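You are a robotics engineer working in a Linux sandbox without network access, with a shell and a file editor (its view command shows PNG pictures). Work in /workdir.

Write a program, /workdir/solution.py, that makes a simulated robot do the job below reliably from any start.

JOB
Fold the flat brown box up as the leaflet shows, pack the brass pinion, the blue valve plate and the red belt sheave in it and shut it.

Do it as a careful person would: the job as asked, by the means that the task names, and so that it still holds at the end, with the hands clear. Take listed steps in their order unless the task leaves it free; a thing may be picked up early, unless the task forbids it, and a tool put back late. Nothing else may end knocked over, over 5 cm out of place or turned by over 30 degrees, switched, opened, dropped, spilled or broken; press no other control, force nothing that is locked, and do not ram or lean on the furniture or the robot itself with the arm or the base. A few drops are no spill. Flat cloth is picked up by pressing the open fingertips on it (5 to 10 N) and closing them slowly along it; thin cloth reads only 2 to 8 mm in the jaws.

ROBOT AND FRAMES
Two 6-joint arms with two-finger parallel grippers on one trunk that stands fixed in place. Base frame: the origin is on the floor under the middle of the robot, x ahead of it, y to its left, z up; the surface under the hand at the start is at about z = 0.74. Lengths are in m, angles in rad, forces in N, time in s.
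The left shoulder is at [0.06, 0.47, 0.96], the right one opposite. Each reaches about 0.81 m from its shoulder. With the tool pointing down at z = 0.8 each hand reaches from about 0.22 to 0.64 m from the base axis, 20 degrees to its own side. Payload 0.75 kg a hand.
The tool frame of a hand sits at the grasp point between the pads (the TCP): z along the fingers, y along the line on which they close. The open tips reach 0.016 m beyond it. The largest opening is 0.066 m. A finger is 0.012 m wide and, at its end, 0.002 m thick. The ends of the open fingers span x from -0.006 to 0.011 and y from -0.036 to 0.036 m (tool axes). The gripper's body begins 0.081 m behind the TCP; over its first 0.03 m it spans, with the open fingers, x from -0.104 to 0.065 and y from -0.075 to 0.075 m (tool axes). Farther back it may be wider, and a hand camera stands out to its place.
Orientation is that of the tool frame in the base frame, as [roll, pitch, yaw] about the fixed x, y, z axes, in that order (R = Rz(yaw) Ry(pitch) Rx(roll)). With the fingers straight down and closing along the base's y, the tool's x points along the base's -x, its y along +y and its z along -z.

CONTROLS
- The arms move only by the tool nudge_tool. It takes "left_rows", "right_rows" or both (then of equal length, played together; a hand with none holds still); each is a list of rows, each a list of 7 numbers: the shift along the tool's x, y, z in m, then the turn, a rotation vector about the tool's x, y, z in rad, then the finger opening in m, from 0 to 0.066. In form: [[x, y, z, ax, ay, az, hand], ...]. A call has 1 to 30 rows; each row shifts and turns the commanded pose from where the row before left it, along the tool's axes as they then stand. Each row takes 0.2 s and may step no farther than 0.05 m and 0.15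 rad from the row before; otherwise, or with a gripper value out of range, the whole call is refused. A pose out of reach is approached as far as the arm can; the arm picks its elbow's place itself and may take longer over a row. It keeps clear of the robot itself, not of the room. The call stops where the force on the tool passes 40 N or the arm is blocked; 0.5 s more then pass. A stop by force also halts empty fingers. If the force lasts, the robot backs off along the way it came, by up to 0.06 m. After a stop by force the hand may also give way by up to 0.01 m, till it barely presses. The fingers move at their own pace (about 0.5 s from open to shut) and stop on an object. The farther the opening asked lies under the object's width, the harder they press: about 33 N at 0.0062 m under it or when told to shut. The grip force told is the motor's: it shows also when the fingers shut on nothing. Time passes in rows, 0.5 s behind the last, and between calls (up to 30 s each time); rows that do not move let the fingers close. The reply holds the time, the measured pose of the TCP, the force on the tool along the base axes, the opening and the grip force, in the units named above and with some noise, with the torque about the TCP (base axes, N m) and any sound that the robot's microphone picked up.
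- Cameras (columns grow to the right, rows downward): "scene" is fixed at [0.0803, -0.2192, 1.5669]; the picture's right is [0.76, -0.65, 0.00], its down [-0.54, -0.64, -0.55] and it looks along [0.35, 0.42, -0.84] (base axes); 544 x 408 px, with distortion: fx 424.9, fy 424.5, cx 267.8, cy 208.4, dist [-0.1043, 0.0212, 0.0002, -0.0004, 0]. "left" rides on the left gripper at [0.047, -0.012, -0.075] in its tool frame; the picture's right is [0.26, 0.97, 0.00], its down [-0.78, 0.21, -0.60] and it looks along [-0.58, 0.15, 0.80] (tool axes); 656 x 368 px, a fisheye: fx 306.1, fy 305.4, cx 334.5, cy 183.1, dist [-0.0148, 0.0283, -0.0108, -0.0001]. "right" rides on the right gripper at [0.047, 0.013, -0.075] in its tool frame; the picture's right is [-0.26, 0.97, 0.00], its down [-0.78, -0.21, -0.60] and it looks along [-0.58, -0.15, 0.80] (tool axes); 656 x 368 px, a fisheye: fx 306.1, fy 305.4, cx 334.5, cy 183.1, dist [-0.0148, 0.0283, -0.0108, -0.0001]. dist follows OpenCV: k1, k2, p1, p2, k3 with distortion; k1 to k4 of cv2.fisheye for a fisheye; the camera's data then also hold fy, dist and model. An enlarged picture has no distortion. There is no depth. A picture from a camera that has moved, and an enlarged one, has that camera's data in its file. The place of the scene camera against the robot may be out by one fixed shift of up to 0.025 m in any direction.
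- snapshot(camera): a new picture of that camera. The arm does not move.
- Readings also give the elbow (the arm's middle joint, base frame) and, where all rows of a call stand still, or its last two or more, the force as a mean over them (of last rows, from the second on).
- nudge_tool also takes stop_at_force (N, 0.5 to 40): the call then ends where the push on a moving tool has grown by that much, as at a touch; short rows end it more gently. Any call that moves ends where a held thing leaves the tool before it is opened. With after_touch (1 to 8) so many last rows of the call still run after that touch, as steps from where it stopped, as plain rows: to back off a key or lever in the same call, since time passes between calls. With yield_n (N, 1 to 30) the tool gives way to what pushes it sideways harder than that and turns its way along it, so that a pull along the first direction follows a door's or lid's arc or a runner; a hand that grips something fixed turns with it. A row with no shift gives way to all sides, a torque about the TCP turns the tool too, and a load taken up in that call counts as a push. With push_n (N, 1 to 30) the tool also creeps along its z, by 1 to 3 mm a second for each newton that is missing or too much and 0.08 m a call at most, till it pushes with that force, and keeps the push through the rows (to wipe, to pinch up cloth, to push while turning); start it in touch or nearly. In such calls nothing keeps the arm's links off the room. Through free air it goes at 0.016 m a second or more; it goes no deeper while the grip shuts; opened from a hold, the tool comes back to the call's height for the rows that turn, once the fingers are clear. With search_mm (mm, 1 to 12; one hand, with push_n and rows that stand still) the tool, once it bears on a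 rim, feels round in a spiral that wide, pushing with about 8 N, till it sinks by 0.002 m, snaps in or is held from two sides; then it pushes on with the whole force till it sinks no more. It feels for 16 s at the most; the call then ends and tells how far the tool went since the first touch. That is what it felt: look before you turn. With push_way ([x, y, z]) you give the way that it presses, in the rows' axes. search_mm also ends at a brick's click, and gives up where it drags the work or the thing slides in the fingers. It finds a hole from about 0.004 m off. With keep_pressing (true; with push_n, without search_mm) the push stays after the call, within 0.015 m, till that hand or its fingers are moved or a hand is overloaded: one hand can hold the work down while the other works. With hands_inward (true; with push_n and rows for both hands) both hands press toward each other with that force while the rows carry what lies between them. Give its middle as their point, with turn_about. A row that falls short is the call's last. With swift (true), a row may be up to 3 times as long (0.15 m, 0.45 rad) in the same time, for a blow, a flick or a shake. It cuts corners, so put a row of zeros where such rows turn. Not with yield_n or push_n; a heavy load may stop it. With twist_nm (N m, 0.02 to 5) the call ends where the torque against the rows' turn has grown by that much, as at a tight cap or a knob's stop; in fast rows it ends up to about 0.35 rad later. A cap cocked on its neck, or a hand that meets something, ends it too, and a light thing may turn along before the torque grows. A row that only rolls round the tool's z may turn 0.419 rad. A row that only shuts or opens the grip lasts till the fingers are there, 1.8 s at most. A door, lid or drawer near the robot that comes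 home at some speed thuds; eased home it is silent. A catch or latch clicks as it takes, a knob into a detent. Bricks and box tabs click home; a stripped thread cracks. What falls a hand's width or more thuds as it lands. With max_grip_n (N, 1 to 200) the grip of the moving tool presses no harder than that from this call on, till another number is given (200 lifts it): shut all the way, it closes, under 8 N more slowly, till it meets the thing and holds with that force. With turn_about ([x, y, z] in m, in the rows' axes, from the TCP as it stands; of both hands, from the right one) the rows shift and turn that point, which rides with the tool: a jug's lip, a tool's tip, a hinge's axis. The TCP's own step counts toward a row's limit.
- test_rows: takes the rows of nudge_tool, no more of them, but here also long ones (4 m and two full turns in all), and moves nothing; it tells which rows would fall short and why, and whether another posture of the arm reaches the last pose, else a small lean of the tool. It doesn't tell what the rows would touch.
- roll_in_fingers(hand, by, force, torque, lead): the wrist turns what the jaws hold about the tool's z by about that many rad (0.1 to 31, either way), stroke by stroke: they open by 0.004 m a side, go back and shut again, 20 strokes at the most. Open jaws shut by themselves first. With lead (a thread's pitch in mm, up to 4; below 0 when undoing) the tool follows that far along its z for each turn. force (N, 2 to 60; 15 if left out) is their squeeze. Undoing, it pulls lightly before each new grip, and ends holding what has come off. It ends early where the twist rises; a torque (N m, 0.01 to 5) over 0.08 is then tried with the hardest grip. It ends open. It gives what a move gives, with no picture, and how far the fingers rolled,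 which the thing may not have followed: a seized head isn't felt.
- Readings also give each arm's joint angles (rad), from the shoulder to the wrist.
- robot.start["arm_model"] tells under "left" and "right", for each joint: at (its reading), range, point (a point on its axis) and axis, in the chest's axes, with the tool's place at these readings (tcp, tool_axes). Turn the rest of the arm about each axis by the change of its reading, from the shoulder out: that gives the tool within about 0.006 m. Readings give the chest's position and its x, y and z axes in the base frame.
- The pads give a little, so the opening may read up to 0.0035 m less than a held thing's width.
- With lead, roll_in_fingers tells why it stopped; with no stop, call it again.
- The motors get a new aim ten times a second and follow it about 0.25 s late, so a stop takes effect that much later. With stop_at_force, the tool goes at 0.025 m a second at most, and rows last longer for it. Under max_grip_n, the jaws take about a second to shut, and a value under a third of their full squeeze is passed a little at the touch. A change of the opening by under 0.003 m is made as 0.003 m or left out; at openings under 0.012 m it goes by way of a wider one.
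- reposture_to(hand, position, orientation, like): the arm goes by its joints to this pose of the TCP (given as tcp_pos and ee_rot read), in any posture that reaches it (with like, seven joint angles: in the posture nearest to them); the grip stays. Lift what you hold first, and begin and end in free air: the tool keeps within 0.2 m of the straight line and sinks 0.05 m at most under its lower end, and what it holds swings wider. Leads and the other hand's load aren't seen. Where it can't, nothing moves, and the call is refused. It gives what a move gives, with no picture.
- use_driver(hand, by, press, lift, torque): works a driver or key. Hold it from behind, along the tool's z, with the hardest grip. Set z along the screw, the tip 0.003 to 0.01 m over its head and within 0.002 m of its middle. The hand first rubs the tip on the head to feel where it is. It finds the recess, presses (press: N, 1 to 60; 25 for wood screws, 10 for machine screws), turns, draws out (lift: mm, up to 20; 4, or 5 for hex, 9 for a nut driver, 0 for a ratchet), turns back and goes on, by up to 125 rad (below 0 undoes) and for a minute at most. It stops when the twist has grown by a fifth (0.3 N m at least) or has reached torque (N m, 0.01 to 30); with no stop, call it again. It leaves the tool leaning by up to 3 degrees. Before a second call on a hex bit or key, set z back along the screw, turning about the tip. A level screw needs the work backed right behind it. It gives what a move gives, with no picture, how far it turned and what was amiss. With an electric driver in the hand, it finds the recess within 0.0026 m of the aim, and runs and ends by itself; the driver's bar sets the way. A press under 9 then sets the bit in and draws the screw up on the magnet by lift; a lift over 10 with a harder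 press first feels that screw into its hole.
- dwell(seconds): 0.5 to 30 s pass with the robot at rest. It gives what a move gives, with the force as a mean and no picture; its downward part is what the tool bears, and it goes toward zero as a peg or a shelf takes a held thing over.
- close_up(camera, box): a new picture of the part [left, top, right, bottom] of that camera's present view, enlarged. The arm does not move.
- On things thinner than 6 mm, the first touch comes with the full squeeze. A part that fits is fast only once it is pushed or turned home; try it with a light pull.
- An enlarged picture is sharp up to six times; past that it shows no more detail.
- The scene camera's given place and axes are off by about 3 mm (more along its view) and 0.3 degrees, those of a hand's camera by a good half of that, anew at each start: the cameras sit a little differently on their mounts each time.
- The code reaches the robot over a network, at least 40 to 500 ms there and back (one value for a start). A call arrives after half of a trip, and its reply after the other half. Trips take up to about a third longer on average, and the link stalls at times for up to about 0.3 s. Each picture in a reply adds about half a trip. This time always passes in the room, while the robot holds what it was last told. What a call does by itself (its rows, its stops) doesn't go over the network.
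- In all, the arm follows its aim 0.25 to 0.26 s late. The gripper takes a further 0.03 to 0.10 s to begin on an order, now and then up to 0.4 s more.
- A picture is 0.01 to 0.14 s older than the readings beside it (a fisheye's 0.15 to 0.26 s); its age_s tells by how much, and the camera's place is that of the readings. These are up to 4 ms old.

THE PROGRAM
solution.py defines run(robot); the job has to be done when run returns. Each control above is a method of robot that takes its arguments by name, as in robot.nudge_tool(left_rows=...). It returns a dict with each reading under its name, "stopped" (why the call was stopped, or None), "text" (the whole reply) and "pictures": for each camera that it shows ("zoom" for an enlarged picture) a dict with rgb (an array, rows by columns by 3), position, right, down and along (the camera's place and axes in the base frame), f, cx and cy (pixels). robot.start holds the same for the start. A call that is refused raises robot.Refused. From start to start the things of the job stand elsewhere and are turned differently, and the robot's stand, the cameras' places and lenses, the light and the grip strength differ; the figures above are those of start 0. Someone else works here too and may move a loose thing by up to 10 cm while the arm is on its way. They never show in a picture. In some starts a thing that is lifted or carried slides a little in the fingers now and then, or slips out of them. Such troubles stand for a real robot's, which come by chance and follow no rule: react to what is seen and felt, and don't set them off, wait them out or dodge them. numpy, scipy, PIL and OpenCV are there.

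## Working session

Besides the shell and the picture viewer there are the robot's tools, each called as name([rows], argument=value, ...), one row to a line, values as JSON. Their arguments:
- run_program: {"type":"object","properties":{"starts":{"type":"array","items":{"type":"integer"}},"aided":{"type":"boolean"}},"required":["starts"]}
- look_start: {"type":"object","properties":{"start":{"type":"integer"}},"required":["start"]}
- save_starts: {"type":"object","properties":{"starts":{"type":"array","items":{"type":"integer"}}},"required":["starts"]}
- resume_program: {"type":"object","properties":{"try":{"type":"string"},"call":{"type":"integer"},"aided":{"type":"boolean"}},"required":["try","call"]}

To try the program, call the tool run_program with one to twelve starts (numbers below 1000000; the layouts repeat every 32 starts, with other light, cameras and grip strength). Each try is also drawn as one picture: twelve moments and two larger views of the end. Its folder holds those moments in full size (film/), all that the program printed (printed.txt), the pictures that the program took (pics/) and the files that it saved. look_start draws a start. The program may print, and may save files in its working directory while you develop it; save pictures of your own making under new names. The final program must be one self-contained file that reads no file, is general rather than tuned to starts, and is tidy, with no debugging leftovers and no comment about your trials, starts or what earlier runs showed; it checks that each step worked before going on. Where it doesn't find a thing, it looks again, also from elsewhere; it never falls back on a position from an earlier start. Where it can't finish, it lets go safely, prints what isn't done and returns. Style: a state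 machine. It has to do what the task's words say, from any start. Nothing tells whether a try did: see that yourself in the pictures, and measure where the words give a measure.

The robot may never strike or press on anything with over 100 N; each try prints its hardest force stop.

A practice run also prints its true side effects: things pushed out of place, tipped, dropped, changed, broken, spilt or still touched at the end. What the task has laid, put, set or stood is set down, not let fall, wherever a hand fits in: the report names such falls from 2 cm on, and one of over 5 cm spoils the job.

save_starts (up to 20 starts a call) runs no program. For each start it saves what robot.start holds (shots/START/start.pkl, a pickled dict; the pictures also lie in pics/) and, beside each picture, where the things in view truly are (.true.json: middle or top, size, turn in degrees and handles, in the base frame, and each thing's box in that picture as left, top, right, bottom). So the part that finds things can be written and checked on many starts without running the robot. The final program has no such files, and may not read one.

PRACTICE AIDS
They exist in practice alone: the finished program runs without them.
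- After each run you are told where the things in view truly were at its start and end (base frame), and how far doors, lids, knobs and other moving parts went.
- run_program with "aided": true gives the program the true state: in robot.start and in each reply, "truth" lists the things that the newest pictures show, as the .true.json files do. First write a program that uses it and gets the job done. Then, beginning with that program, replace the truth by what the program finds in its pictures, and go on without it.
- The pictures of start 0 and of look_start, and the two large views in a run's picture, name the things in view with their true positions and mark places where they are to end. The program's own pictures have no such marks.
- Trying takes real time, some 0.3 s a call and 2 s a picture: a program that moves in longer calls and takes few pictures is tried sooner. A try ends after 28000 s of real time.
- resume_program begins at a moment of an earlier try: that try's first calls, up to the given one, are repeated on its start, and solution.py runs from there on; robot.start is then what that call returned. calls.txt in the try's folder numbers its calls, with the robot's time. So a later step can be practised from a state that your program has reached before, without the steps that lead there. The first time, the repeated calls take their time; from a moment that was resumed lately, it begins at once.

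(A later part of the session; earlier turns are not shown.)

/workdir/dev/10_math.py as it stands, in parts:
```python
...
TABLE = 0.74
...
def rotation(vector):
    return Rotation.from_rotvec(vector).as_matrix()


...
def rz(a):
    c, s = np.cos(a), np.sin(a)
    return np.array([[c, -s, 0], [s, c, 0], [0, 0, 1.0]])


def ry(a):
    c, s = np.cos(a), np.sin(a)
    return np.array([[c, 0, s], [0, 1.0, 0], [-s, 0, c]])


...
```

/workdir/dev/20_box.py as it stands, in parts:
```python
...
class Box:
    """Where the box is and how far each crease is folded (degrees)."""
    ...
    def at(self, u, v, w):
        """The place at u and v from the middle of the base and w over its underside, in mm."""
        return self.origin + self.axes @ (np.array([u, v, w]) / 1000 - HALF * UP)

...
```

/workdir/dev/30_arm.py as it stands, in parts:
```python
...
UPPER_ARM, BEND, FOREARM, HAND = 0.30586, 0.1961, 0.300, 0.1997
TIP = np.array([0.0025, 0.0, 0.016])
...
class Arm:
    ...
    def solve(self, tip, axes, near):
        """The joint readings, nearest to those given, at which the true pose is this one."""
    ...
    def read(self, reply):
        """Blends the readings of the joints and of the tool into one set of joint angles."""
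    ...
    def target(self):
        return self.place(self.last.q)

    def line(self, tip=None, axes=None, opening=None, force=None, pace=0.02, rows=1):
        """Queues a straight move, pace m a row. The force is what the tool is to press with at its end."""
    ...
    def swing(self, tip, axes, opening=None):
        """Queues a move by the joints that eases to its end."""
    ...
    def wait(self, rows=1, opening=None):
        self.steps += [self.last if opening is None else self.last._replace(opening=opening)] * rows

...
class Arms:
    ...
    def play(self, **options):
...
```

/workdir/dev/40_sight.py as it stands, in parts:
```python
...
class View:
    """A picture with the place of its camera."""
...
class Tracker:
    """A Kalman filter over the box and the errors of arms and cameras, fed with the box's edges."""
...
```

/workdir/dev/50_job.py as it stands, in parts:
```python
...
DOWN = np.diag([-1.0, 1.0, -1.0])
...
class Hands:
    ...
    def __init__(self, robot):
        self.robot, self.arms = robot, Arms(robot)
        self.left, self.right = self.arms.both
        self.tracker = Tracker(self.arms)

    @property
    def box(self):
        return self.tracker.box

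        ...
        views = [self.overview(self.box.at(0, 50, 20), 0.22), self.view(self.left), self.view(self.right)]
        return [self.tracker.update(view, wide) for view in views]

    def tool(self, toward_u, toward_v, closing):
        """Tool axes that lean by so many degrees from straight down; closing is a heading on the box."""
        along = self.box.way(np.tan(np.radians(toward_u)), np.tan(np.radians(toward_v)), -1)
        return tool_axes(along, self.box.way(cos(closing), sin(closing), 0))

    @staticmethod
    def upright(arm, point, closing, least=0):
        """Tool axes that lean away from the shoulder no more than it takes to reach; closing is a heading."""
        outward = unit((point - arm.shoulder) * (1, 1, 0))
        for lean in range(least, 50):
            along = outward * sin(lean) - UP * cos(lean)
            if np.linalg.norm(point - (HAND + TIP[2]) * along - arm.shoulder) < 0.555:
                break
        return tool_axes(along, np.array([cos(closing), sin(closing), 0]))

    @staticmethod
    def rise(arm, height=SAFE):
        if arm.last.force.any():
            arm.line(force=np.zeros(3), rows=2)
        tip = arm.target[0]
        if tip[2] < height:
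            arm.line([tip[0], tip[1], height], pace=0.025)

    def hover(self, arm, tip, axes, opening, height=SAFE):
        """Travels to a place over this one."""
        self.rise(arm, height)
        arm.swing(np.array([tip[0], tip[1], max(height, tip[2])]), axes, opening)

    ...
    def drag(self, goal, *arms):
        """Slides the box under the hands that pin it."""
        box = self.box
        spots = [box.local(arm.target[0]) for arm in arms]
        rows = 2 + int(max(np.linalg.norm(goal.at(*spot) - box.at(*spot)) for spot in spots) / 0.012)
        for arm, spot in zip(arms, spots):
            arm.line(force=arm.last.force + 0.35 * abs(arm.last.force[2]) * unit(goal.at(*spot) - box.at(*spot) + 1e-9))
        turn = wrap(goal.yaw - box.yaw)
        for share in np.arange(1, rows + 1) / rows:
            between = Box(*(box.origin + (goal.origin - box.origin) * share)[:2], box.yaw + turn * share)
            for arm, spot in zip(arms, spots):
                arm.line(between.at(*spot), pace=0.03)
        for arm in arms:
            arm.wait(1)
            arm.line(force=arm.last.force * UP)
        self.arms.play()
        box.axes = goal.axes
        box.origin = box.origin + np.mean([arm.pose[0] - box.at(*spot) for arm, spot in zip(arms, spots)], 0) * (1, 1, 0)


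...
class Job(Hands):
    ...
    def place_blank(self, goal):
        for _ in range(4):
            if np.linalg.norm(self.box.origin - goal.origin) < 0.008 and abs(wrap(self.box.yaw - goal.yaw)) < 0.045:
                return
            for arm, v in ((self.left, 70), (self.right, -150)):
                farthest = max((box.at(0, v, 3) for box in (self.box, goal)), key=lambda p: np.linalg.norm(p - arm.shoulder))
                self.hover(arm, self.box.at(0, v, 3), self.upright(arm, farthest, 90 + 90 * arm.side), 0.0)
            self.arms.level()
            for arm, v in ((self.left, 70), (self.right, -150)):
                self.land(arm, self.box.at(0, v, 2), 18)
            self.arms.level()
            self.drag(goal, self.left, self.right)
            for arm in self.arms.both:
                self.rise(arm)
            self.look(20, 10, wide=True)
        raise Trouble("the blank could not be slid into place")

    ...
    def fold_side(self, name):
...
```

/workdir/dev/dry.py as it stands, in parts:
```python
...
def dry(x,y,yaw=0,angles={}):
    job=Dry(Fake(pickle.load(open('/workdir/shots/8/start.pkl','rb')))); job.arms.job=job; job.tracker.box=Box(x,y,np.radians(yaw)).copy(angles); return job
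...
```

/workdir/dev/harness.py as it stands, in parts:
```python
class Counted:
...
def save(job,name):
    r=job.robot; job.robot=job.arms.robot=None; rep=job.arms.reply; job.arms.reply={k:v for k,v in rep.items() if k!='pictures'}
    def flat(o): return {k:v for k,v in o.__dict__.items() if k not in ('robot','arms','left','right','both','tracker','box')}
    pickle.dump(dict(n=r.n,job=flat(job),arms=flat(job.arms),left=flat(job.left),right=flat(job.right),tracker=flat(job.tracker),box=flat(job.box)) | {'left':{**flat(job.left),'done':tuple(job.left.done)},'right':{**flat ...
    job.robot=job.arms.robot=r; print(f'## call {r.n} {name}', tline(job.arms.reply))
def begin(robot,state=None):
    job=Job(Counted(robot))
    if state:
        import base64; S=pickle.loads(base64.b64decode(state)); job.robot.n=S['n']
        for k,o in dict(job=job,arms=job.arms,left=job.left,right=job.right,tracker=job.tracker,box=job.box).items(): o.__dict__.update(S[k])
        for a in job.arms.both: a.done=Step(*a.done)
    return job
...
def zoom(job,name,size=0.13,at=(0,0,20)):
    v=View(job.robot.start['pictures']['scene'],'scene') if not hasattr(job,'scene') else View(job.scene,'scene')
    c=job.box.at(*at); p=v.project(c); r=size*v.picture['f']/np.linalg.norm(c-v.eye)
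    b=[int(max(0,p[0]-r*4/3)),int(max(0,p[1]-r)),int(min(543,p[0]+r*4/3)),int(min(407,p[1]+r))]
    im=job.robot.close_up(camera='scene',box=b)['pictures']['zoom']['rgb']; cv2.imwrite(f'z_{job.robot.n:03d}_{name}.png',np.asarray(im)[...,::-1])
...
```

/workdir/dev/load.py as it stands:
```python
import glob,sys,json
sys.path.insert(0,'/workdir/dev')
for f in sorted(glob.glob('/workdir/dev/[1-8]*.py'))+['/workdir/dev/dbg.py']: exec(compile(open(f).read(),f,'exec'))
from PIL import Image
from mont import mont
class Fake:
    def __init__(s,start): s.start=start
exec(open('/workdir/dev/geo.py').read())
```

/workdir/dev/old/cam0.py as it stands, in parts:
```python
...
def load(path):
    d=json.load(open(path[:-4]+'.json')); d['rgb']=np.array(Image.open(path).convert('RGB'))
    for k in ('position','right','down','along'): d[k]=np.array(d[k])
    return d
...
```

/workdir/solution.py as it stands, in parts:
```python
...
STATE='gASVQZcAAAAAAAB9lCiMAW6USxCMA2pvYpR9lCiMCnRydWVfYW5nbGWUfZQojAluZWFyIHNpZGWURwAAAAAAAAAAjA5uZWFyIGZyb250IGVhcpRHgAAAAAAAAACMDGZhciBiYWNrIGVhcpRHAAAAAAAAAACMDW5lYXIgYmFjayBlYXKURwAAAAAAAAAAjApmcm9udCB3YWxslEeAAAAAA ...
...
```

```bash
cd /workdir; python3 - <<'E'
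p='/workdir/dev/50_job.py'; s=open(p).read()
a=s.index("    @staticmethod\n    def upright("); b=s.index("    @staticmethod\n    def rise(")
s=s[:a]+'''    @staticmethod
    def upright(arm, point, roll):
        """Tool axes that lean away from the shoulder no more than it takes to reach the point."""
        heading = np.arctan2(*(point - arm.shoulder)[1::-1])
        for lean in np.arange(0, 50, 0.5):
            axes = rz(heading) @ ry(-np.radians(lean)) @ DOWN @ rz(np.radians(roll))
            if np.linalg.norm(point - (HAND + TIP[2]) * axes[:, 2] - arm.shoulder) < 0.555:
                break
        return axes

'''+s[b:]
s=s.replace("""                arm.line(between.at(*spot), pace=0.03)
""","""                tip = between.at(*spot)
                arm.line(tip, self.upright(arm, tip, 90 * arm.side) if len(arms) > 1 else None, pace=0.03)
""")
s=s.replace("""                farthest = max((box.at(0, v, 3) for box in (self.box, goal)), key=lambda p: np.linalg.norm(p - arm.shoulder))
                self.hover(arm, self.box.at(0, v, 3), self.upright(arm, farthest, 90 + 90 * arm.side), 0.0)
""","""                self.hover(arm, self.box.at(0, v, 3), self.upright(arm, self.box.at(0, v, 3), 90 * arm.side), 0.0)
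""")
open(p,'w').write(s)
E
cat > /tmp/t.py <<'E'
exec(open('/workdir/dev/dry.py').read())
for s in (8,6,11,5,4,12,10):
    T={t['name']:t for t in json.load(open(f'/workdir/shots/{s}/pics/000_scene.true.json'))['things']}['flat brown box']
    j=dry(*T['centre'][:2],T['yaw']); print(s)
    try: j.place_blank(Box(0.385,0.09,0)); print(j.left.target[1][:,0],j.right.target[1][:,0])
    except Trouble as e: print(e)
E
python3 /tmp/t.py | grep -v '^place_blank' | cut -c1-250
```

```text
8
drag/place_blank             n= 48 gap=19@11 l: body 88 base@39 q3 1.18 q5 0.82 dq 0.15 x 0.29..0.51 q456 [0.  0.8 1.6] | r: body 34 table@25 q3 1.02 q5 0.40 dq 0.12 x 0.28..0.57 q456 [ 0.   1.  -1.6]
[0.69  0.724 0.   ] [ 0.784 -0.621 -0.   ]
6
drag/place_blank             n= 55 gap=33@52 l: body 88 FW@48 q3 1.22 q5 0.55 dq 0.17 x 0.29..0.46 q456 [0.  0.8 1.6] | r: body 9 table@28 q3 1.00 q5 0.16 dq 0.10 x 0.23..0.45 q456 [ 0.   1.  -1.6]
[ 0.69   0.724 -0.   ] [ 0.784 -0.621  0.   ]
11
drag/place_blank             n= 54 gap=22@43 l: body 88 BW@28 q3 1.20 q5 0.70 dq 0.16 x 0.29..0.50 q456 [0.  0.8 1.6] | r: body 68 table@28 q3 1.01 q5 0.76 dq 0.11 x 0.14..0.45 q456 [ 0.   1.  -1.6]
[ 0.69   0.724 -0.   ] [ 0.784 -0.621 -0.   ]
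5
drag/place_blank             n= 48 gap=31@43 l: body 88 base@41 q3 1.17 q5 0.82 dq 0.16 x 0.29..0.58 q456 [0.  0.8 1.6] | r: body 33 table@26 q3 1.02 q5 0.39 dq 0.12 x 0.28..0.54 q456 [ 0.   1.  -1.6]
[0.69  0.724 0.   ] [ 0.784 -0.621 -0.   ]
4
drag/place_blank             n= 43 gap=3@10 l: body 88 L@36 q3 1.06 q5 0.82 dq 0.13 x 0.29..0.50 q456 [0.  0.8 1.6] | r: body 88 base@40 q3 1.25 q5 0.77 dq 0.12 x 0.21..0.45 q456 [ 0.   1.  -1.6]
[ 0.69   0.724 -0.   ] [ 0.784 -0.621 -0.   ]
12
drag/place_blank             n= 43 gap=4@12 l: body 88 base@40 q3 1.20 q5 0.60 dq 0.13 x 0.21..0.46 q456 [0.  0.8 1.6] | r: body 87 table@26 q3 1.00 q5 1.01 dq 0.12 x 0.26..0.45 q456 [ 0.   1.  -1.6]
[ 0.69   0.724 -0.   ] [ 0.784 -0.621  0.   ]
10
drag/place_blank             n= 43 gap=7@9 l: body 88 BW@35 q3 1.17 q5 0.82 dq 0.14 x 0.29..0.50 q456 [0.  0.8 1.6] | r: body 88 fFE@36 q3 1.25 q5 0.94 dq 0.11 x 0.18..0.45 q456 [ 0.   1.  -1.6]
[ 0.69   0.724 -0.   ] [ 0.784 -0.621 -0.   ]
```

```bash
cd /workdir; sed -i 's/, 90 \* arm.side)/, -90 * arm.side)/' dev/50_job.py; python3 /tmp/t.py | grep -v '^place_blank' | grep drag | cut -c1-250
cat > /tmp/x3.py <<'E'
def run(robot):
    global PROBE; PROBE=True
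    job=begin(robot,STATE); A=job.arms; L,R=A.both; j=job
    j.place_blank(Box(0.385,0.09,0))
    save(job,'placed')
    j.fold_side('far'); save(job,'far')
E
dev/mk runs/026_start8/state_16_cal.pkl < /tmp/x3.py
```

```text
drag/place_blank             n= 38 gap=70@34 l: body 88 base@21 q3 1.21 q5 0.82 dq 0.08 x 0.31..0.52 q456 [ 0.   0.8 -1.6] | r: body 34 table@15 q3 1.02 q5 0.40 dq 0.09 x 0.32..0.59 q456 [0.  1.  1.6]
drag/place_blank             n= 44 gap=71@41 l: body 88 base@22 q3 1.24 q5 0.55 dq 0.09 x 0.30..0.48 q456 [ 0.   0.8 -1.6] | r: body 9 table@17 q3 1.00 q5 0.16 dq 0.10 x 0.28..0.49 q456 [0.  1.  1.6]
drag/place_blank             n= 41 gap=70@32 l: body 88 base@23 q3 1.23 q5 0.70 dq 0.09 x 0.31..0.50 q456 [ 0.   0.8 -1.6] | r: body 68 table@15 q3 1.01 q5 0.76 dq 0.09 x 0.19..0.49 q456 [0.  1.  1.6]
drag/place_blank             n= 37 gap=71@34 l: body 88 base@25 q3 1.19 q5 0.82 dq 0.07 x 0.31..0.58 q456 [ 0.   0.8 -1.6] | r: body 33 table@15 q3 1.02 q5 0.39 dq 0.10 x 0.32..0.57 q456 [0.  1.  1.6]
drag/place_blank             n= 29 gap=70@19 l: body 88 base@18 q3 1.06 q5 0.82 dq 0.11 x 0.31..0.53 q456 [ 0.   0.8 -1.6] | r: body 88 FW@17 q3 1.25 q5 0.77 dq 0.14 x 0.25..0.49 q456 [0.  1.  1.6]
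drag/place_blank             n= 30 gap=61@4 l: body 88 base@26 q3 1.29 q5 0.60 dq 0.13 x 0.24..0.48 q456 [ 0.   0.8 -1.6] | r: body 84 WT@13 q3 1.00 q5 1.01 dq 0.14 x 0.31..0.49 q456 [0.  1.  1.6]
drag/place_blank             n= 29 gap=58@4 l: body 88 base@20 q3 1.19 q5 0.82 dq 0.10 x 0.31..0.52 q456 [ 0.   0.8 -1.6] | r: body 88 FW@26 q3 1.25 q5 0.94 dq 0.14 x 0.23..0.49 q456 [0.  1.  1.6]
```

resume_program(try="026_start8", call=16, aided=true)

```text
start 8: the program crashed; ended at 42 s after 3 calls; force stops 0; side effects: none; picture: runs/028_start8/film.png
truly, at the start (base frame, m): flat brown box middle [0.468, 0.15, 0.741], turned 29.0 degrees; brass pinion middle [0.416, -0.27, 0.749], turned 176.0 degrees; flat brown box inside top [0.467, 0.151, 0.743], turned 29.0 degrees; blue valve plate middle [0.653, -0.144, 0.749], turned 161.0 degrees; red belt sheave middle [0.4, -0.167, 0.749], turned -12.0 degrees; flat brown box left front ear middle [0.418, 0.005, 0.741], turned to -0.0 degrees (shut 90.0, open 0.0); flat brown box left side middle [0.368, 0.094, 0.741], turned to 0.0 degrees (shut 90.0, open 0.0); flat brown box left back ear middle [0.32, 0.18, 0.741], turned to 0.0 degrees (shut 90.0, open 0.0); flat brown box back wall middle [0.419, 0.236, 0.741], turned to -0.0 degrees (shut 90.0, open 0.0); flat brown box inner wall middle [0.542, 0.018, 0.741], turned to 0.0 degrees (shut 90.0, open 0.0); flat brown box left lid wing middle [0.281, 0.27, 0.741], turned to 0.0 degrees (shut 90.0, open 0.0); flat brown box wall top middle [0.529, 0.041, 0.741], turned to -0.0 degrees (shut 90.0, open 0.0); flat brown box front wall middle [0.517, 0.063, 0.741], turned to -0.0 degrees (shut 90.0, open 0.0); flat brown box lid middle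 [0.373, 0.318, 0.741], turned to 0.0 degrees (shut 90.0, open 0.0); flat brown box right side middle [0.567, 0.206, 0.741], turned to 0.0 degrees (shut 90.0, open 0.0); flat brown box right back ear middle [0.519, 0.292, 0.741], turned to 0.0 degrees (shut 90.0, open 0.0)
truly, at the end (base frame, m): flat brown box middle [0.389, 0.087, 0.742], turned 8.0 degrees; brass pinion middle [0.416, -0.27, 0.749], turned 176.0 degrees; flat brown box inside top [0.389, 0.088, 0.743], turned 8.0 degrees; blue valve plate middle [0.653, -0.144, 0.749], turned 161.0 degrees; red belt sheave middle [0.4, -0.167, 0.749], turned -12.0 degrees; flat brown box inner wall middle [0.409, -0.062, 0.741], turned to 0.1 degrees (shut 90.0, open 0.0); flat brown box wall top middle [0.405, -0.037, 0.742], turned to -0.1 degrees (shut 90.0, open 0.0); flat brown box back wall middle [0.376, 0.185, 0.742], turned to 0.0 degrees (shut 90.0, open 0.0); flat brown box front wall middle [0.402, -0.012, 0.742], turned to 0.0 degrees (shut 90.0, open 0.0); flat brown box left front ear middle [0.289, -0.029, 0.742], turned to 0.0 degrees (shut 90.0, open 0.0); flat brown box right back ear middle [0.489, 0.2, 0.742], turned to 0.1 degrees (shut 90.0, open 0.0); flat brown box left back ear middle [0.263, 0.169, 0.742], turned to 0.0 degrees (shut 90.0, open 0.0); flat brown box right side middle [0.502, 0.102, 0.742], turned to 0.0 degrees (shut 90.0, open 0.0); flat brown box lid middle [0.363, 0.278, 0.742], turned to -0.0 degrees (shut 90.0, open 0.0); flat brown box left side middle [0.276, 0.072, 0.742], turned to 0.0 degrees (shut 90.0, open 0.0); flat brown box right front ear middle [0.515, 0.001, 0.742], turned to 0.0 degrees (shut 90.0, open 0.0)
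truly, parts that move: flat brown box left front ear turns from 90 (shut) to 0 (open) degrees: -0 at the start, -0 to -0 on the way, 0 at the end; flat brown box left side turns from 90 (shut) to 0 (open) degrees: 0 at the start, 0 to 0 on the way, 0 at the end; flat brown box left back ear turns from 90 (shut) to 0 (open) degrees: 0 at the start, 0 to 0 on the way, 0 at the end; flat brown box back wall turns from 90 (shut) to 0 (open) degrees: -0 at the start, -0 to -0 on the way, 0 at the end; flat brown box inner wall turns from 90 (shut) to 0 (open) degrees: 0 at the start, 0 to 0.1 on the way, 0.1 at the end; flat brown box left lid wing turns from 90 (shut) to 0 (open) degrees: 0 at the start, 0 to 0 on the way, 0 at the end; flat brown box wall top turns from 90 (shut) to 0 (open) degrees: -0 at the start, -0.1 to -0 on the way, -0.1 at the end; flat brown box front wall turns from 90 (shut) to 0 (open) degrees: -0 at the start, -0 to -0 on the way, 0 at the end
Traceback (most recent call last):
  File "solution.py", line 962, in run
    j.place_blank(Box(0.385,0.09,0))
    ~~~~~~~~~~~~~^^^^^^^^^^^^^^^^^^^
  File "solution.py", line 781, in place_blank
    self.look(20, 10, wide=True)
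    ~~~~~~~~~^^^^^^^^^^^^^^^^^^^
  File "solution.py", line 935, in look
    Tracker.update=upd; n=_look(self,*a,**k); Tracker.update=_update
                          ~~~~~^^^^^^^^^^^^^
  File "solution.py", line 675, in look
    views = [self.overview(self.box.at(0, 50, 20), 0.22), self.view(self.left), self.view(self.right)]
             ~~~~~~~~~~~~~^^^^^^^^^^^^^^^^^^^^^^^^^^^^^^
  File "solution.py", line 660, in overview
    whole = View(self.robot.start["pictures"]["scene"], "scene")
                 ~~~~~~~~~~~~~~~~~~~~~~~~~~~~^^^^^^^^^
KeyError: 'scene'
```

```bash
cd /workdir; python3 - <<'E'
p='/workdir/dev/50_job.py'; s=open(p).read()
s=s.replace('''        whole = View(self.robot.start["pictures"]["scene"], "scene")
''','''        whole = self.scene
''').replace('''        self.tracker = Tracker(self.arms)
''','''        self.tracker = Tracker(self.arms)
        self.scene = View(robot.start["pictures"]["scene"], "scene")
''')
open(p,'w').write(s)
p='/workdir/dev/harness.py'; s=open(p).read()
s=s.replace("'both','tracker','box')}","'both','tracker','box','scene')}")
s=s.replace("""    job=Job(Counted(robot))
    if state:
        import base64; S=pickle.loads(base64.b64decode(state)); job.robot.n=S['n']
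""","""    C=Counted(robot)
    if state:
        import base64; S=pickle.loads(base64.b64decode(state)); C.n=S['n']
        C.start={**S['arms']['reply'],'pictures':{'scene':{**S['scene'],'rgb':np.zeros((408,544,3),np.uint8)} if 'scene' in S else C.snapshot(camera='scene')['pictures']['scene']}}
    job=Job(C)
    if state:
""")
s=s.replace("pickle.dump(dict(n=r.n,","pickle.dump(dict(n=r.n,scene={k:v for k,v in job.scene.picture.items() if k!='rgb'},")
s=s.replace("""    v=View(job.robot.start['pictures']['scene'],'scene') if not hasattr(job,'scene') else View(job.scene,'scene')
""","    v=job.scene\n")
open(p,'w').write(s)
E
dev/mk runs/026_start8/state_16_cal.pkl < /tmp/x3.py
```

```text
(no output)
```

resume_program(try="026_start8", call=16, aided=true)

```text
start 8: the program ran to its end; ended at 98 s after 34 calls; force stops 0; side effects: sb box is still touched; picture: runs/029_start8/film.png
truly, at the start (base frame, m): flat brown box middle [0.468, 0.15, 0.741], turned 29.0 degrees; brass pinion middle [0.416, -0.27, 0.749], turned 176.0 degrees; flat brown box inside top [0.467, 0.151, 0.743], turned 29.0 degrees; blue valve plate middle [0.653, -0.144, 0.749], turned 161.0 degrees; red belt sheave middle [0.4, -0.167, 0.749], turned -12.0 degrees; flat brown box left front ear middle [0.418, 0.005, 0.741], turned to -0.0 degrees (shut 90.0, open 0.0); flat brown box left side middle [0.368, 0.094, 0.741], turned to 0.0 degrees (shut 90.0, open 0.0); flat brown box left back ear middle [0.32, 0.18, 0.741], turned to 0.0 degrees (shut 90.0, open 0.0); flat brown box back wall middle [0.419, 0.236, 0.741], turned to -0.0 degrees (shut 90.0, open 0.0); flat brown box inner wall middle [0.542, 0.018, 0.741], turned to 0.0 degrees (shut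 90.0, open 0.0); flat brown box left lid wing middle [0.281, 0.27, 0.741], turned to 0.0 degrees (shut 90.0, open 0.0); flat brown box wall top middle [0.529, 0.041, 0.741], turned to -0.0 degrees (shut 90.0, open 0.0); flat brown box front wall middle [0.517, 0.063, 0.741], turned to -0.0 degrees (shut 90.0, open 0.0); flat brown box lid middle [0.373, 0.318, 0.741], turned to 0.0 degrees (shut 90.0, open 0.0); flat brown box right side middle [0.567, 0.206, 0.741], turned to 0.0 degrees (shut 90.0, open 0.0); flat brown box right back ear middle [0.519, 0.292, 0.741], turned to 0.0 degrees (shut 90.0, open 0.0)
truly, at the end (base frame, m): flat brown box middle [0.383, 0.086, 0.741], turned 1.0 degrees; brass pinion middle [0.416, -0.27, 0.749], turned 176.0 degrees; flat brown box inside top [0.383, 0.087, 0.743], turned 1.0 degrees; flat brown box front wall middle [0.385, -0.013, 0.742], turned to 0.0 degrees (shut 90.0, open 0.0); flat brown box left side middle [0.269, 0.084, 0.742], turned to 0.0 degrees (shut 90.0, open 0.0); flat brown box wall top middle [0.385, -0.039, 0.742], turned to -0.1 degrees (shut 90.0, open 0.0); flat brown box left front ear middle [0.271, -0.018, 0.742], turned to 0.0 degrees (shut 90.0, open 0.0); flat brown box right back ear middle [0.496, 0.186, 0.742], turned to 0.1 degrees (shut 90.0, open 0.0); flat brown box right side middle [0.498, 0.088, 0.742], turned to 0.0 degrees (shut 90.0, open 0.0); flat brown box inner wall middle [0.386, -0.065, 0.742], turned to 0.1 degrees (shut 90.0, open 0.0); flat brown box back wall middle [0.382, 0.185, 0.741], turned to 0.0 degrees (shut 90.0, open 0.0); flat brown box left back ear middle [0.268, 0.183, 0.742], turned to 0.0 degrees (shut 90.0, open 0.0); flat brown box right front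 ear middle [0.499, -0.014, 0.742], turned to 0.0 degrees (shut 90.0, open 0.0); flat brown box right lid wing middle [0.484, 0.284, 0.742], turned to 0.0 degrees (shut 90.0, open 0.0); flat brown box lid middle [0.38, 0.279, 0.742], turned to -0.0 degrees (shut 90.0, open 0.0); flat brown box left lid wing middle [0.276, 0.28, 0.742], turned to 0.0 degrees (shut 90.0, open 0.0)
truly, parts that move: flat brown box left front ear turns from 90 (shut) to 0 (open) degrees: -0 at the start, -0 to -0 on the way, 0 at the end; flat brown box left side turns from 90 (shut) to 0 (open) degrees: 0 at the start, 0 to 0 on the way, 0 at the end; flat brown box left back ear turns from 90 (shut) to 0 (open) degrees: 0 at the start, 0 to 0 on the way, 0 at the end; flat brown box back wall turns from 90 (shut) to 0 (open) degrees: -0 at the start, -0 to -0 on the way, 0 at the end; flat brown box inner wall turns from 90 (shut) to 0 (open) degrees: 0 at the start, 0 to 0.1 on the way, 0.1 at the end; flat brown box left lid wing turns from 90 (shut) to 0 (open) degrees: 0 at the start, 0 to 0 on the way, 0 at the end; flat brown box wall top turns from 90 (shut) to 0 (open) degrees: -0 at the start, -0.1 to -0 on the way, -0.1 at the end; flat brown box front wall turns from 90 (shut) to 0 (open) degrees: -0 at the start, -0 to -0 on the way, 0 at the end
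look 23 [332, 156, 96] t=43 d[2 2] dy-0.2 @[0.388, 0.086]8
look 28 [346, 142, 104] t=52 d[1 2] dy0.4 @[0.387, 0.089]3
look 33 [356, 141, 104] t=61 d[1 1] dy-0.0 @[0.384, 0.086]1
## call 33 placed t=61 [0.384, 0.086, 0.742] y1.0 t0 
look 37 [304, 148, 71] t=68 d[1 3] dy0.0 @[0.384, 0.085]1
landed t=72 [0.384, 0.085, 0.741] y1.0 t0  | l [126.4   2.8   9.3] e[ 5.5 -3.8  4.1] F[ 1 -1  3] g50.0 | r [-37.2 -21.6   4.7] e[ 3.1 -1.7 -0.2] F[ 0 -4 20] g0.0 
slid t=74 [0.384, 0.085, 0.741] y1.0 t0  | l [116.8   8.2   6.8] e[4.9 1.5 1.6] F[12 -7 -2] g50.5 | r [-37.2 -21.5   4.6] e[ 3.1 -1.6 -0.3] F[-1 -4 20] g0.0 
pushed t=75 [0.383, 0.086, 0.741] y1.0 t0  | l [109.9   3.5   8.3] e[-2.  -3.1  3.1] F[16 -1 -5] g52.7 | r [-37.4 -21.4   4.4] e[ 2.9 -1.5 -0.5] F[-5  1 19] g0.0 
lifted t=79 [0.383, 0.086, 0.741] y1.0 t0  | l [ 60.  -16.4  27.3] e[-38.1 -23.  -11.8] F[10 -8 -4] g50.0 | r [-37.1 -21.3   4.4] e[ 3.2 -1.4 -0.5] F[-4  1 18] g0.0 
look 45 [256, 143, 69] t=80 d[1 3] dy0.1 @[0.383, 0.086]1
look 50 [278, 100, 56] t=96 d[1 3] dy0.1 @[0.383, 0.086]1 fS=0/84 fFE=0/-21 fBE=0/-33
## call 50 far t=96 [0.383, 0.086, 0.741] y1.0 t0
```

```bash
cd /workdir; dev/mk <<'E'
def run(robot):
    job=begin(robot,STATE); A=job.arms; j=job; rng=np.random.default_rng(1); D=[]
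    for k in range(14):
        for a in A.both:
            while True:
                p=np.array([rng.uniform(0.29,0.52),a.side*rng.uniform(0.12,0.2),TABLE+rng.uniform(0.10,0.15)])
                ax=rotation(np.r_[rng.normal(0,0.2,2),0])@j.upright(a,p,rng.uniform(-110,110))
                try:
                    q=a.solve(p,ax,np.array([0,0,0,0,1,0.]))
                    if q[2]>0.85 and q[4]>0.3: break
                except Trouble: pass
            a.swing(p,ax)
        for m in range(3):
            if m:
                for a in A.both:
                    try: a.line(a.target[0]+rng.normal(0,0.012,3)*(1,1,0.7),pace=0.008)
                    except Trouble: a.wait()
            try: A.play()
            except Trouble as e: print(e); continue
            for a in A.both: D.append(np.r_[a.side,m,a.done.q,a.q,a.way,a.aim])
    np.save('D.npy',np.array(D))
E
```

```text
(no output)
```

run_program(starts=[8,3], aided=true)

```text
start 8: the program ran to its end; ended at 103 s after 43 calls; force stops 0; side effects: none; picture: runs/030_start8/film.png
truly, at the start (base frame, m): flat brown box middle [0.468, 0.15, 0.741], turned 29.0 degrees; brass pinion middle [0.416, -0.27, 0.749], turned 176.0 degrees; flat brown box inside top [0.467, 0.151, 0.743], turned 29.0 degrees; blue valve plate middle [0.653, -0.144, 0.749], turned 161.0 degrees; red belt sheave middle [0.4, -0.167, 0.749], turned -12.0 degrees; flat brown box left front ear middle [0.418, 0.005, 0.741], turned to -0.0 degrees (shut 90.0, open 0.0); flat brown box left side middle [0.368, 0.094, 0.741], turned to 0.0 degrees (shut 90.0, open 0.0); flat brown box left back ear middle [0.32, 0.18, 0.741], turned to 0.0 degrees (shut 90.0, open 0.0); flat brown box back wall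 middle [0.419, 0.236, 0.741], turned to -0.0 degrees (shut 90.0, open 0.0); flat brown box inner wall middle [0.542, 0.018, 0.741], turned to 0.0 degrees (shut 90.0, open 0.0); flat brown box left lid wing middle [0.281, 0.27, 0.741], turned to 0.0 degrees (shut 90.0, open 0.0); flat brown box wall top middle [0.529, 0.041, 0.741], turned to -0.0 degrees (shut 90.0, open 0.0); flat brown box front wall middle [0.517, 0.063, 0.741], turned to -0.0 degrees (shut 90.0, open 0.0); flat brown box lid middle [0.373, 0.318, 0.741], turned to 0.0 degrees (shut 90.0, open 0.0); flat brown box right side middle [0.567, 0.206, 0.741], turned to 0.0 degrees (shut 90.0, open 0.0); flat brown box right back ear middle [0.519, 0.292, 0.741], turned to 0.0 degrees (shut 90.0, open 0.0)
truly, at the end (base frame, m): flat brown box middle [0.468, 0.15, 0.741], turned 29.0 degrees; brass pinion middle [0.416, -0.27, 0.749], turned 176.0 degrees; flat brown box inside top [0.467, 0.151, 0.743], turned 29.0 degrees; blue valve plate middle [0.653, -0.144, 0.749], turned 161.0 degrees; red belt sheave middle [0.4, -0.167, 0.749], turned -12.0 degrees; flat brown box back wall middle [0.419, 0.236, 0.741], turned to -0.0 degrees (shut 90.0, open 0.0); flat brown box right side middle [0.567, 0.206, 0.741], turned to 0.0 degrees (shut 90.0, open 0.0); flat brown box right back ear middle [0.519, 0.292, 0.741], turned to 0.0 degrees (shut 90.0, open 0.0); flat brown box front wall middle [0.517, 0.063, 0.741], turned to -0.0 degrees (shut 90.0, open 0.0); flat brown box left side middle [0.368, 0.094, 0.741], turned to 0.0 degrees (shut 90.0, open 0.0); flat brown box wall top middle [0.529, 0.041, 0.741], turned to -0.0 degrees (shut 90.0, open 0.0); flat brown box right front ear middle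 [0.617, 0.117, 0.741], turned to -0.0 degrees (shut 90.0, open 0.0); flat brown box left back ear middle [0.32, 0.18, 0.741], turned to 0.0 degrees (shut 90.0, open 0.0); flat brown box lid middle [0.373, 0.318, 0.741], turned to 0.0 degrees (shut 90.0, open 0.0); flat brown box inner wall middle [0.542, 0.018, 0.741], turned to 0.0 degrees (shut 90.0, open 0.0); flat brown box left front ear middle [0.418, 0.005, 0.741], turned to -0.0 degrees (shut 90.0, open 0.0)
truly, parts that move: flat brown box left front ear turns from 90 (shut) to 0 (open) degrees: -0 at the start, -0 to -0 on the way, -0 at the end; flat brown box left side turns from 90 (shut) to 0 (open) degrees: 0 at the start, 0 to 0 on the way, 0 at the end; flat brown box left back ear turns from 90 (shut) to 0 (open) degrees: 0 at the start, 0 to 0 on the way, 0 at the end; flat brown box back wall turns from 90 (shut) to 0 (open) degrees: -0 at the start, -0 to -0 on the way, -0 at the end; flat brown box inner wall turns from 90 (shut) to 0 (open) degrees: 0 at the start, 0 to 0 on the way, 0 at the end; flat brown box left lid wing turns from 90 (shut) to 0 (open) degrees: 0 at the start, 0 to 0 on the way, 0 at the end; flat brown box wall top turns from 90 (shut) to 0 (open) degrees: -0 at the start, -0 to -0 on the way, -0 at the end; flat brown box front wall turns from 90 (shut) to 0 (open) degrees: -0 at the start, -0 to -0 on the way, -0 at the end

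start 3: the program ran to its end; ended at 91 s after 43 calls; force stops 0; side effects: none; picture: runs/030_start3/film.png
truly, at the start (base frame, m): flat brown box middle [0.469, 0.159, 0.741], turned 10.0 degrees; brass pinion middle [0.262, -0.136, 0.749], turned -81.0 degrees; flat brown box inside top [0.469, 0.161, 0.743], turned 10.0 degrees; blue valve plate middle [0.344, -0.115, 0.749], turned -79.0 degrees; red belt sheave middle [0.568, -0.132, 0.749], turned -56.0 degrees; flat brown box back wall middle [0.451, 0.257, 0.741], turned to -0.0 degrees (shut 90.0, open 0.0); flat brown box left back ear middle [0.339, 0.235, 0.741], turned to 0.0 degrees (shut 90.0, open 0.0); flat brown box left side middle [0.357, 0.138, 0.741], turned to 0.0 degrees (shut 90.0, open 0.0); flat brown box lid middle [0.434, 0.349, 0.741], turned to 0.0 degrees (shut 90.0, open 0.0); flat brown box left lid wing middle [0.331, 0.333, 0.741], turned to 0.0 degrees (shut 90.0, open 0.0); flat brown box right back ear middle [0.563, 0.277, 0.741], turned to 0.0 degrees (shut 90.0, open 0.0); flat brown box right side middle [0.581, 0.18, 0.741], turned to 0.0 degrees (shut 90.0, open 0.0); flat brown box front wall middle [0.487, 0.061, 0.741], turned to -0.0 degrees (shut 90.0, open 0.0); flat brown box left front ear middle [0.375, 0.038, 0.741], turned to -0.0 degrees (shut 90.0, open 0.0); flat brown box right lid wing middle [0.536, 0.371, 0.741], turned to 0.0 degrees (shut 90.0, open 0.0); flat brown box wall top middle [0.492, 0.036, 0.741], turned to -0.0 degrees (shut 90.0, open 0.0)
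truly, at the end (base frame, m): flat brown box middle [0.469, 0.159, 0.741], turned 10.0 degrees; brass pinion middle [0.262, -0.136, 0.749], turned -81.0 degrees; flat brown box inside top [0.469, 0.161, 0.743], turned 10.0 degrees; blue valve plate middle [0.344, -0.115, 0.749], turned -79.0 degrees; red belt sheave middle [0.568, -0.132, 0.749], turned -56.0 degrees; flat brown box back wall middle [0.451, 0.257, 0.741], turned to -0.0 degrees (shut 90.0, open 0.0); flat brown box right side middle [0.581, 0.18, 0.741], turned to 0.0 degrees (shut 90.0, open 0.0); flat brown box right back ear middle [0.563, 0.277, 0.741], turned to 0.0 degrees (shut 90.0, open 0.0); flat brown box front wall middle [0.487, 0.061, 0.741], turned to -0.0 degrees (shut 90.0, open 0.0); flat brown box left side middle [0.357, 0.138, 0.741], turned to 0.0 degrees (shut 90.0, open 0.0); flat brown box left back ear middle [0.339, 0.235, 0.741], turned to 0.0 degrees (shut 90.0, open 0.0); flat brown box wall top middle [0.492, 0.036, 0.741], turned to -0.0 degrees (shut 90.0, open 0.0); flat brown box right front ear middle [0.6, 0.08, 0.741], turned to -0.0 degrees (shut 90.0, open 0.0); flat brown box lid middle [0.434, 0.349, 0.741], turned to 0.0 degrees (shut 90.0, open 0.0); flat brown box inner wall middle [0.496, 0.011, 0.741], turned to 0.0 degrees (shut 90.0, open 0.0); flat brown box left front ear middle [0.375, 0.038, 0.741], turned to -0.0 degrees (shut 90.0, open 0.0)
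truly, parts that move: flat brown box back wall turns from 90 (shut) to 0 (open) degrees: -0 at the start, -0 to -0 on the way, -0 at the end; flat brown box left back ear turns from 90 (shut) to 0 (open) degrees: 0 at the start, 0 to 0 on the way, 0 at the end; flat brown box left side turns from 90 (shut) to 0 (open) degrees: 0 at the start, 0 to 0 on the way, 0 at the end; flat brown box lid turns from 90 (shut) to 0 (open) degrees: 0 at the start, 0 to 0 on the way, 0 at the end; flat brown box left lid wing turns from 90 (shut) to 0 (open) degrees: 0 at the start, 0 to 0 on the way, 0 at the end; flat brown box right back ear turns from 90 (shut) to 0 (open) degrees: 0 at the start, 0 to 0 on the way, 0 at the end; flat brown box right side turns from 90 (shut) to 0 (open) degrees: 0 at the start, 0 to 0 on the way, 0 at the end; flat brown box front wall turns from 90 (shut) to 0 (open) degrees: -0 at the start, -0 to -0 on the way, -0 at the end
```

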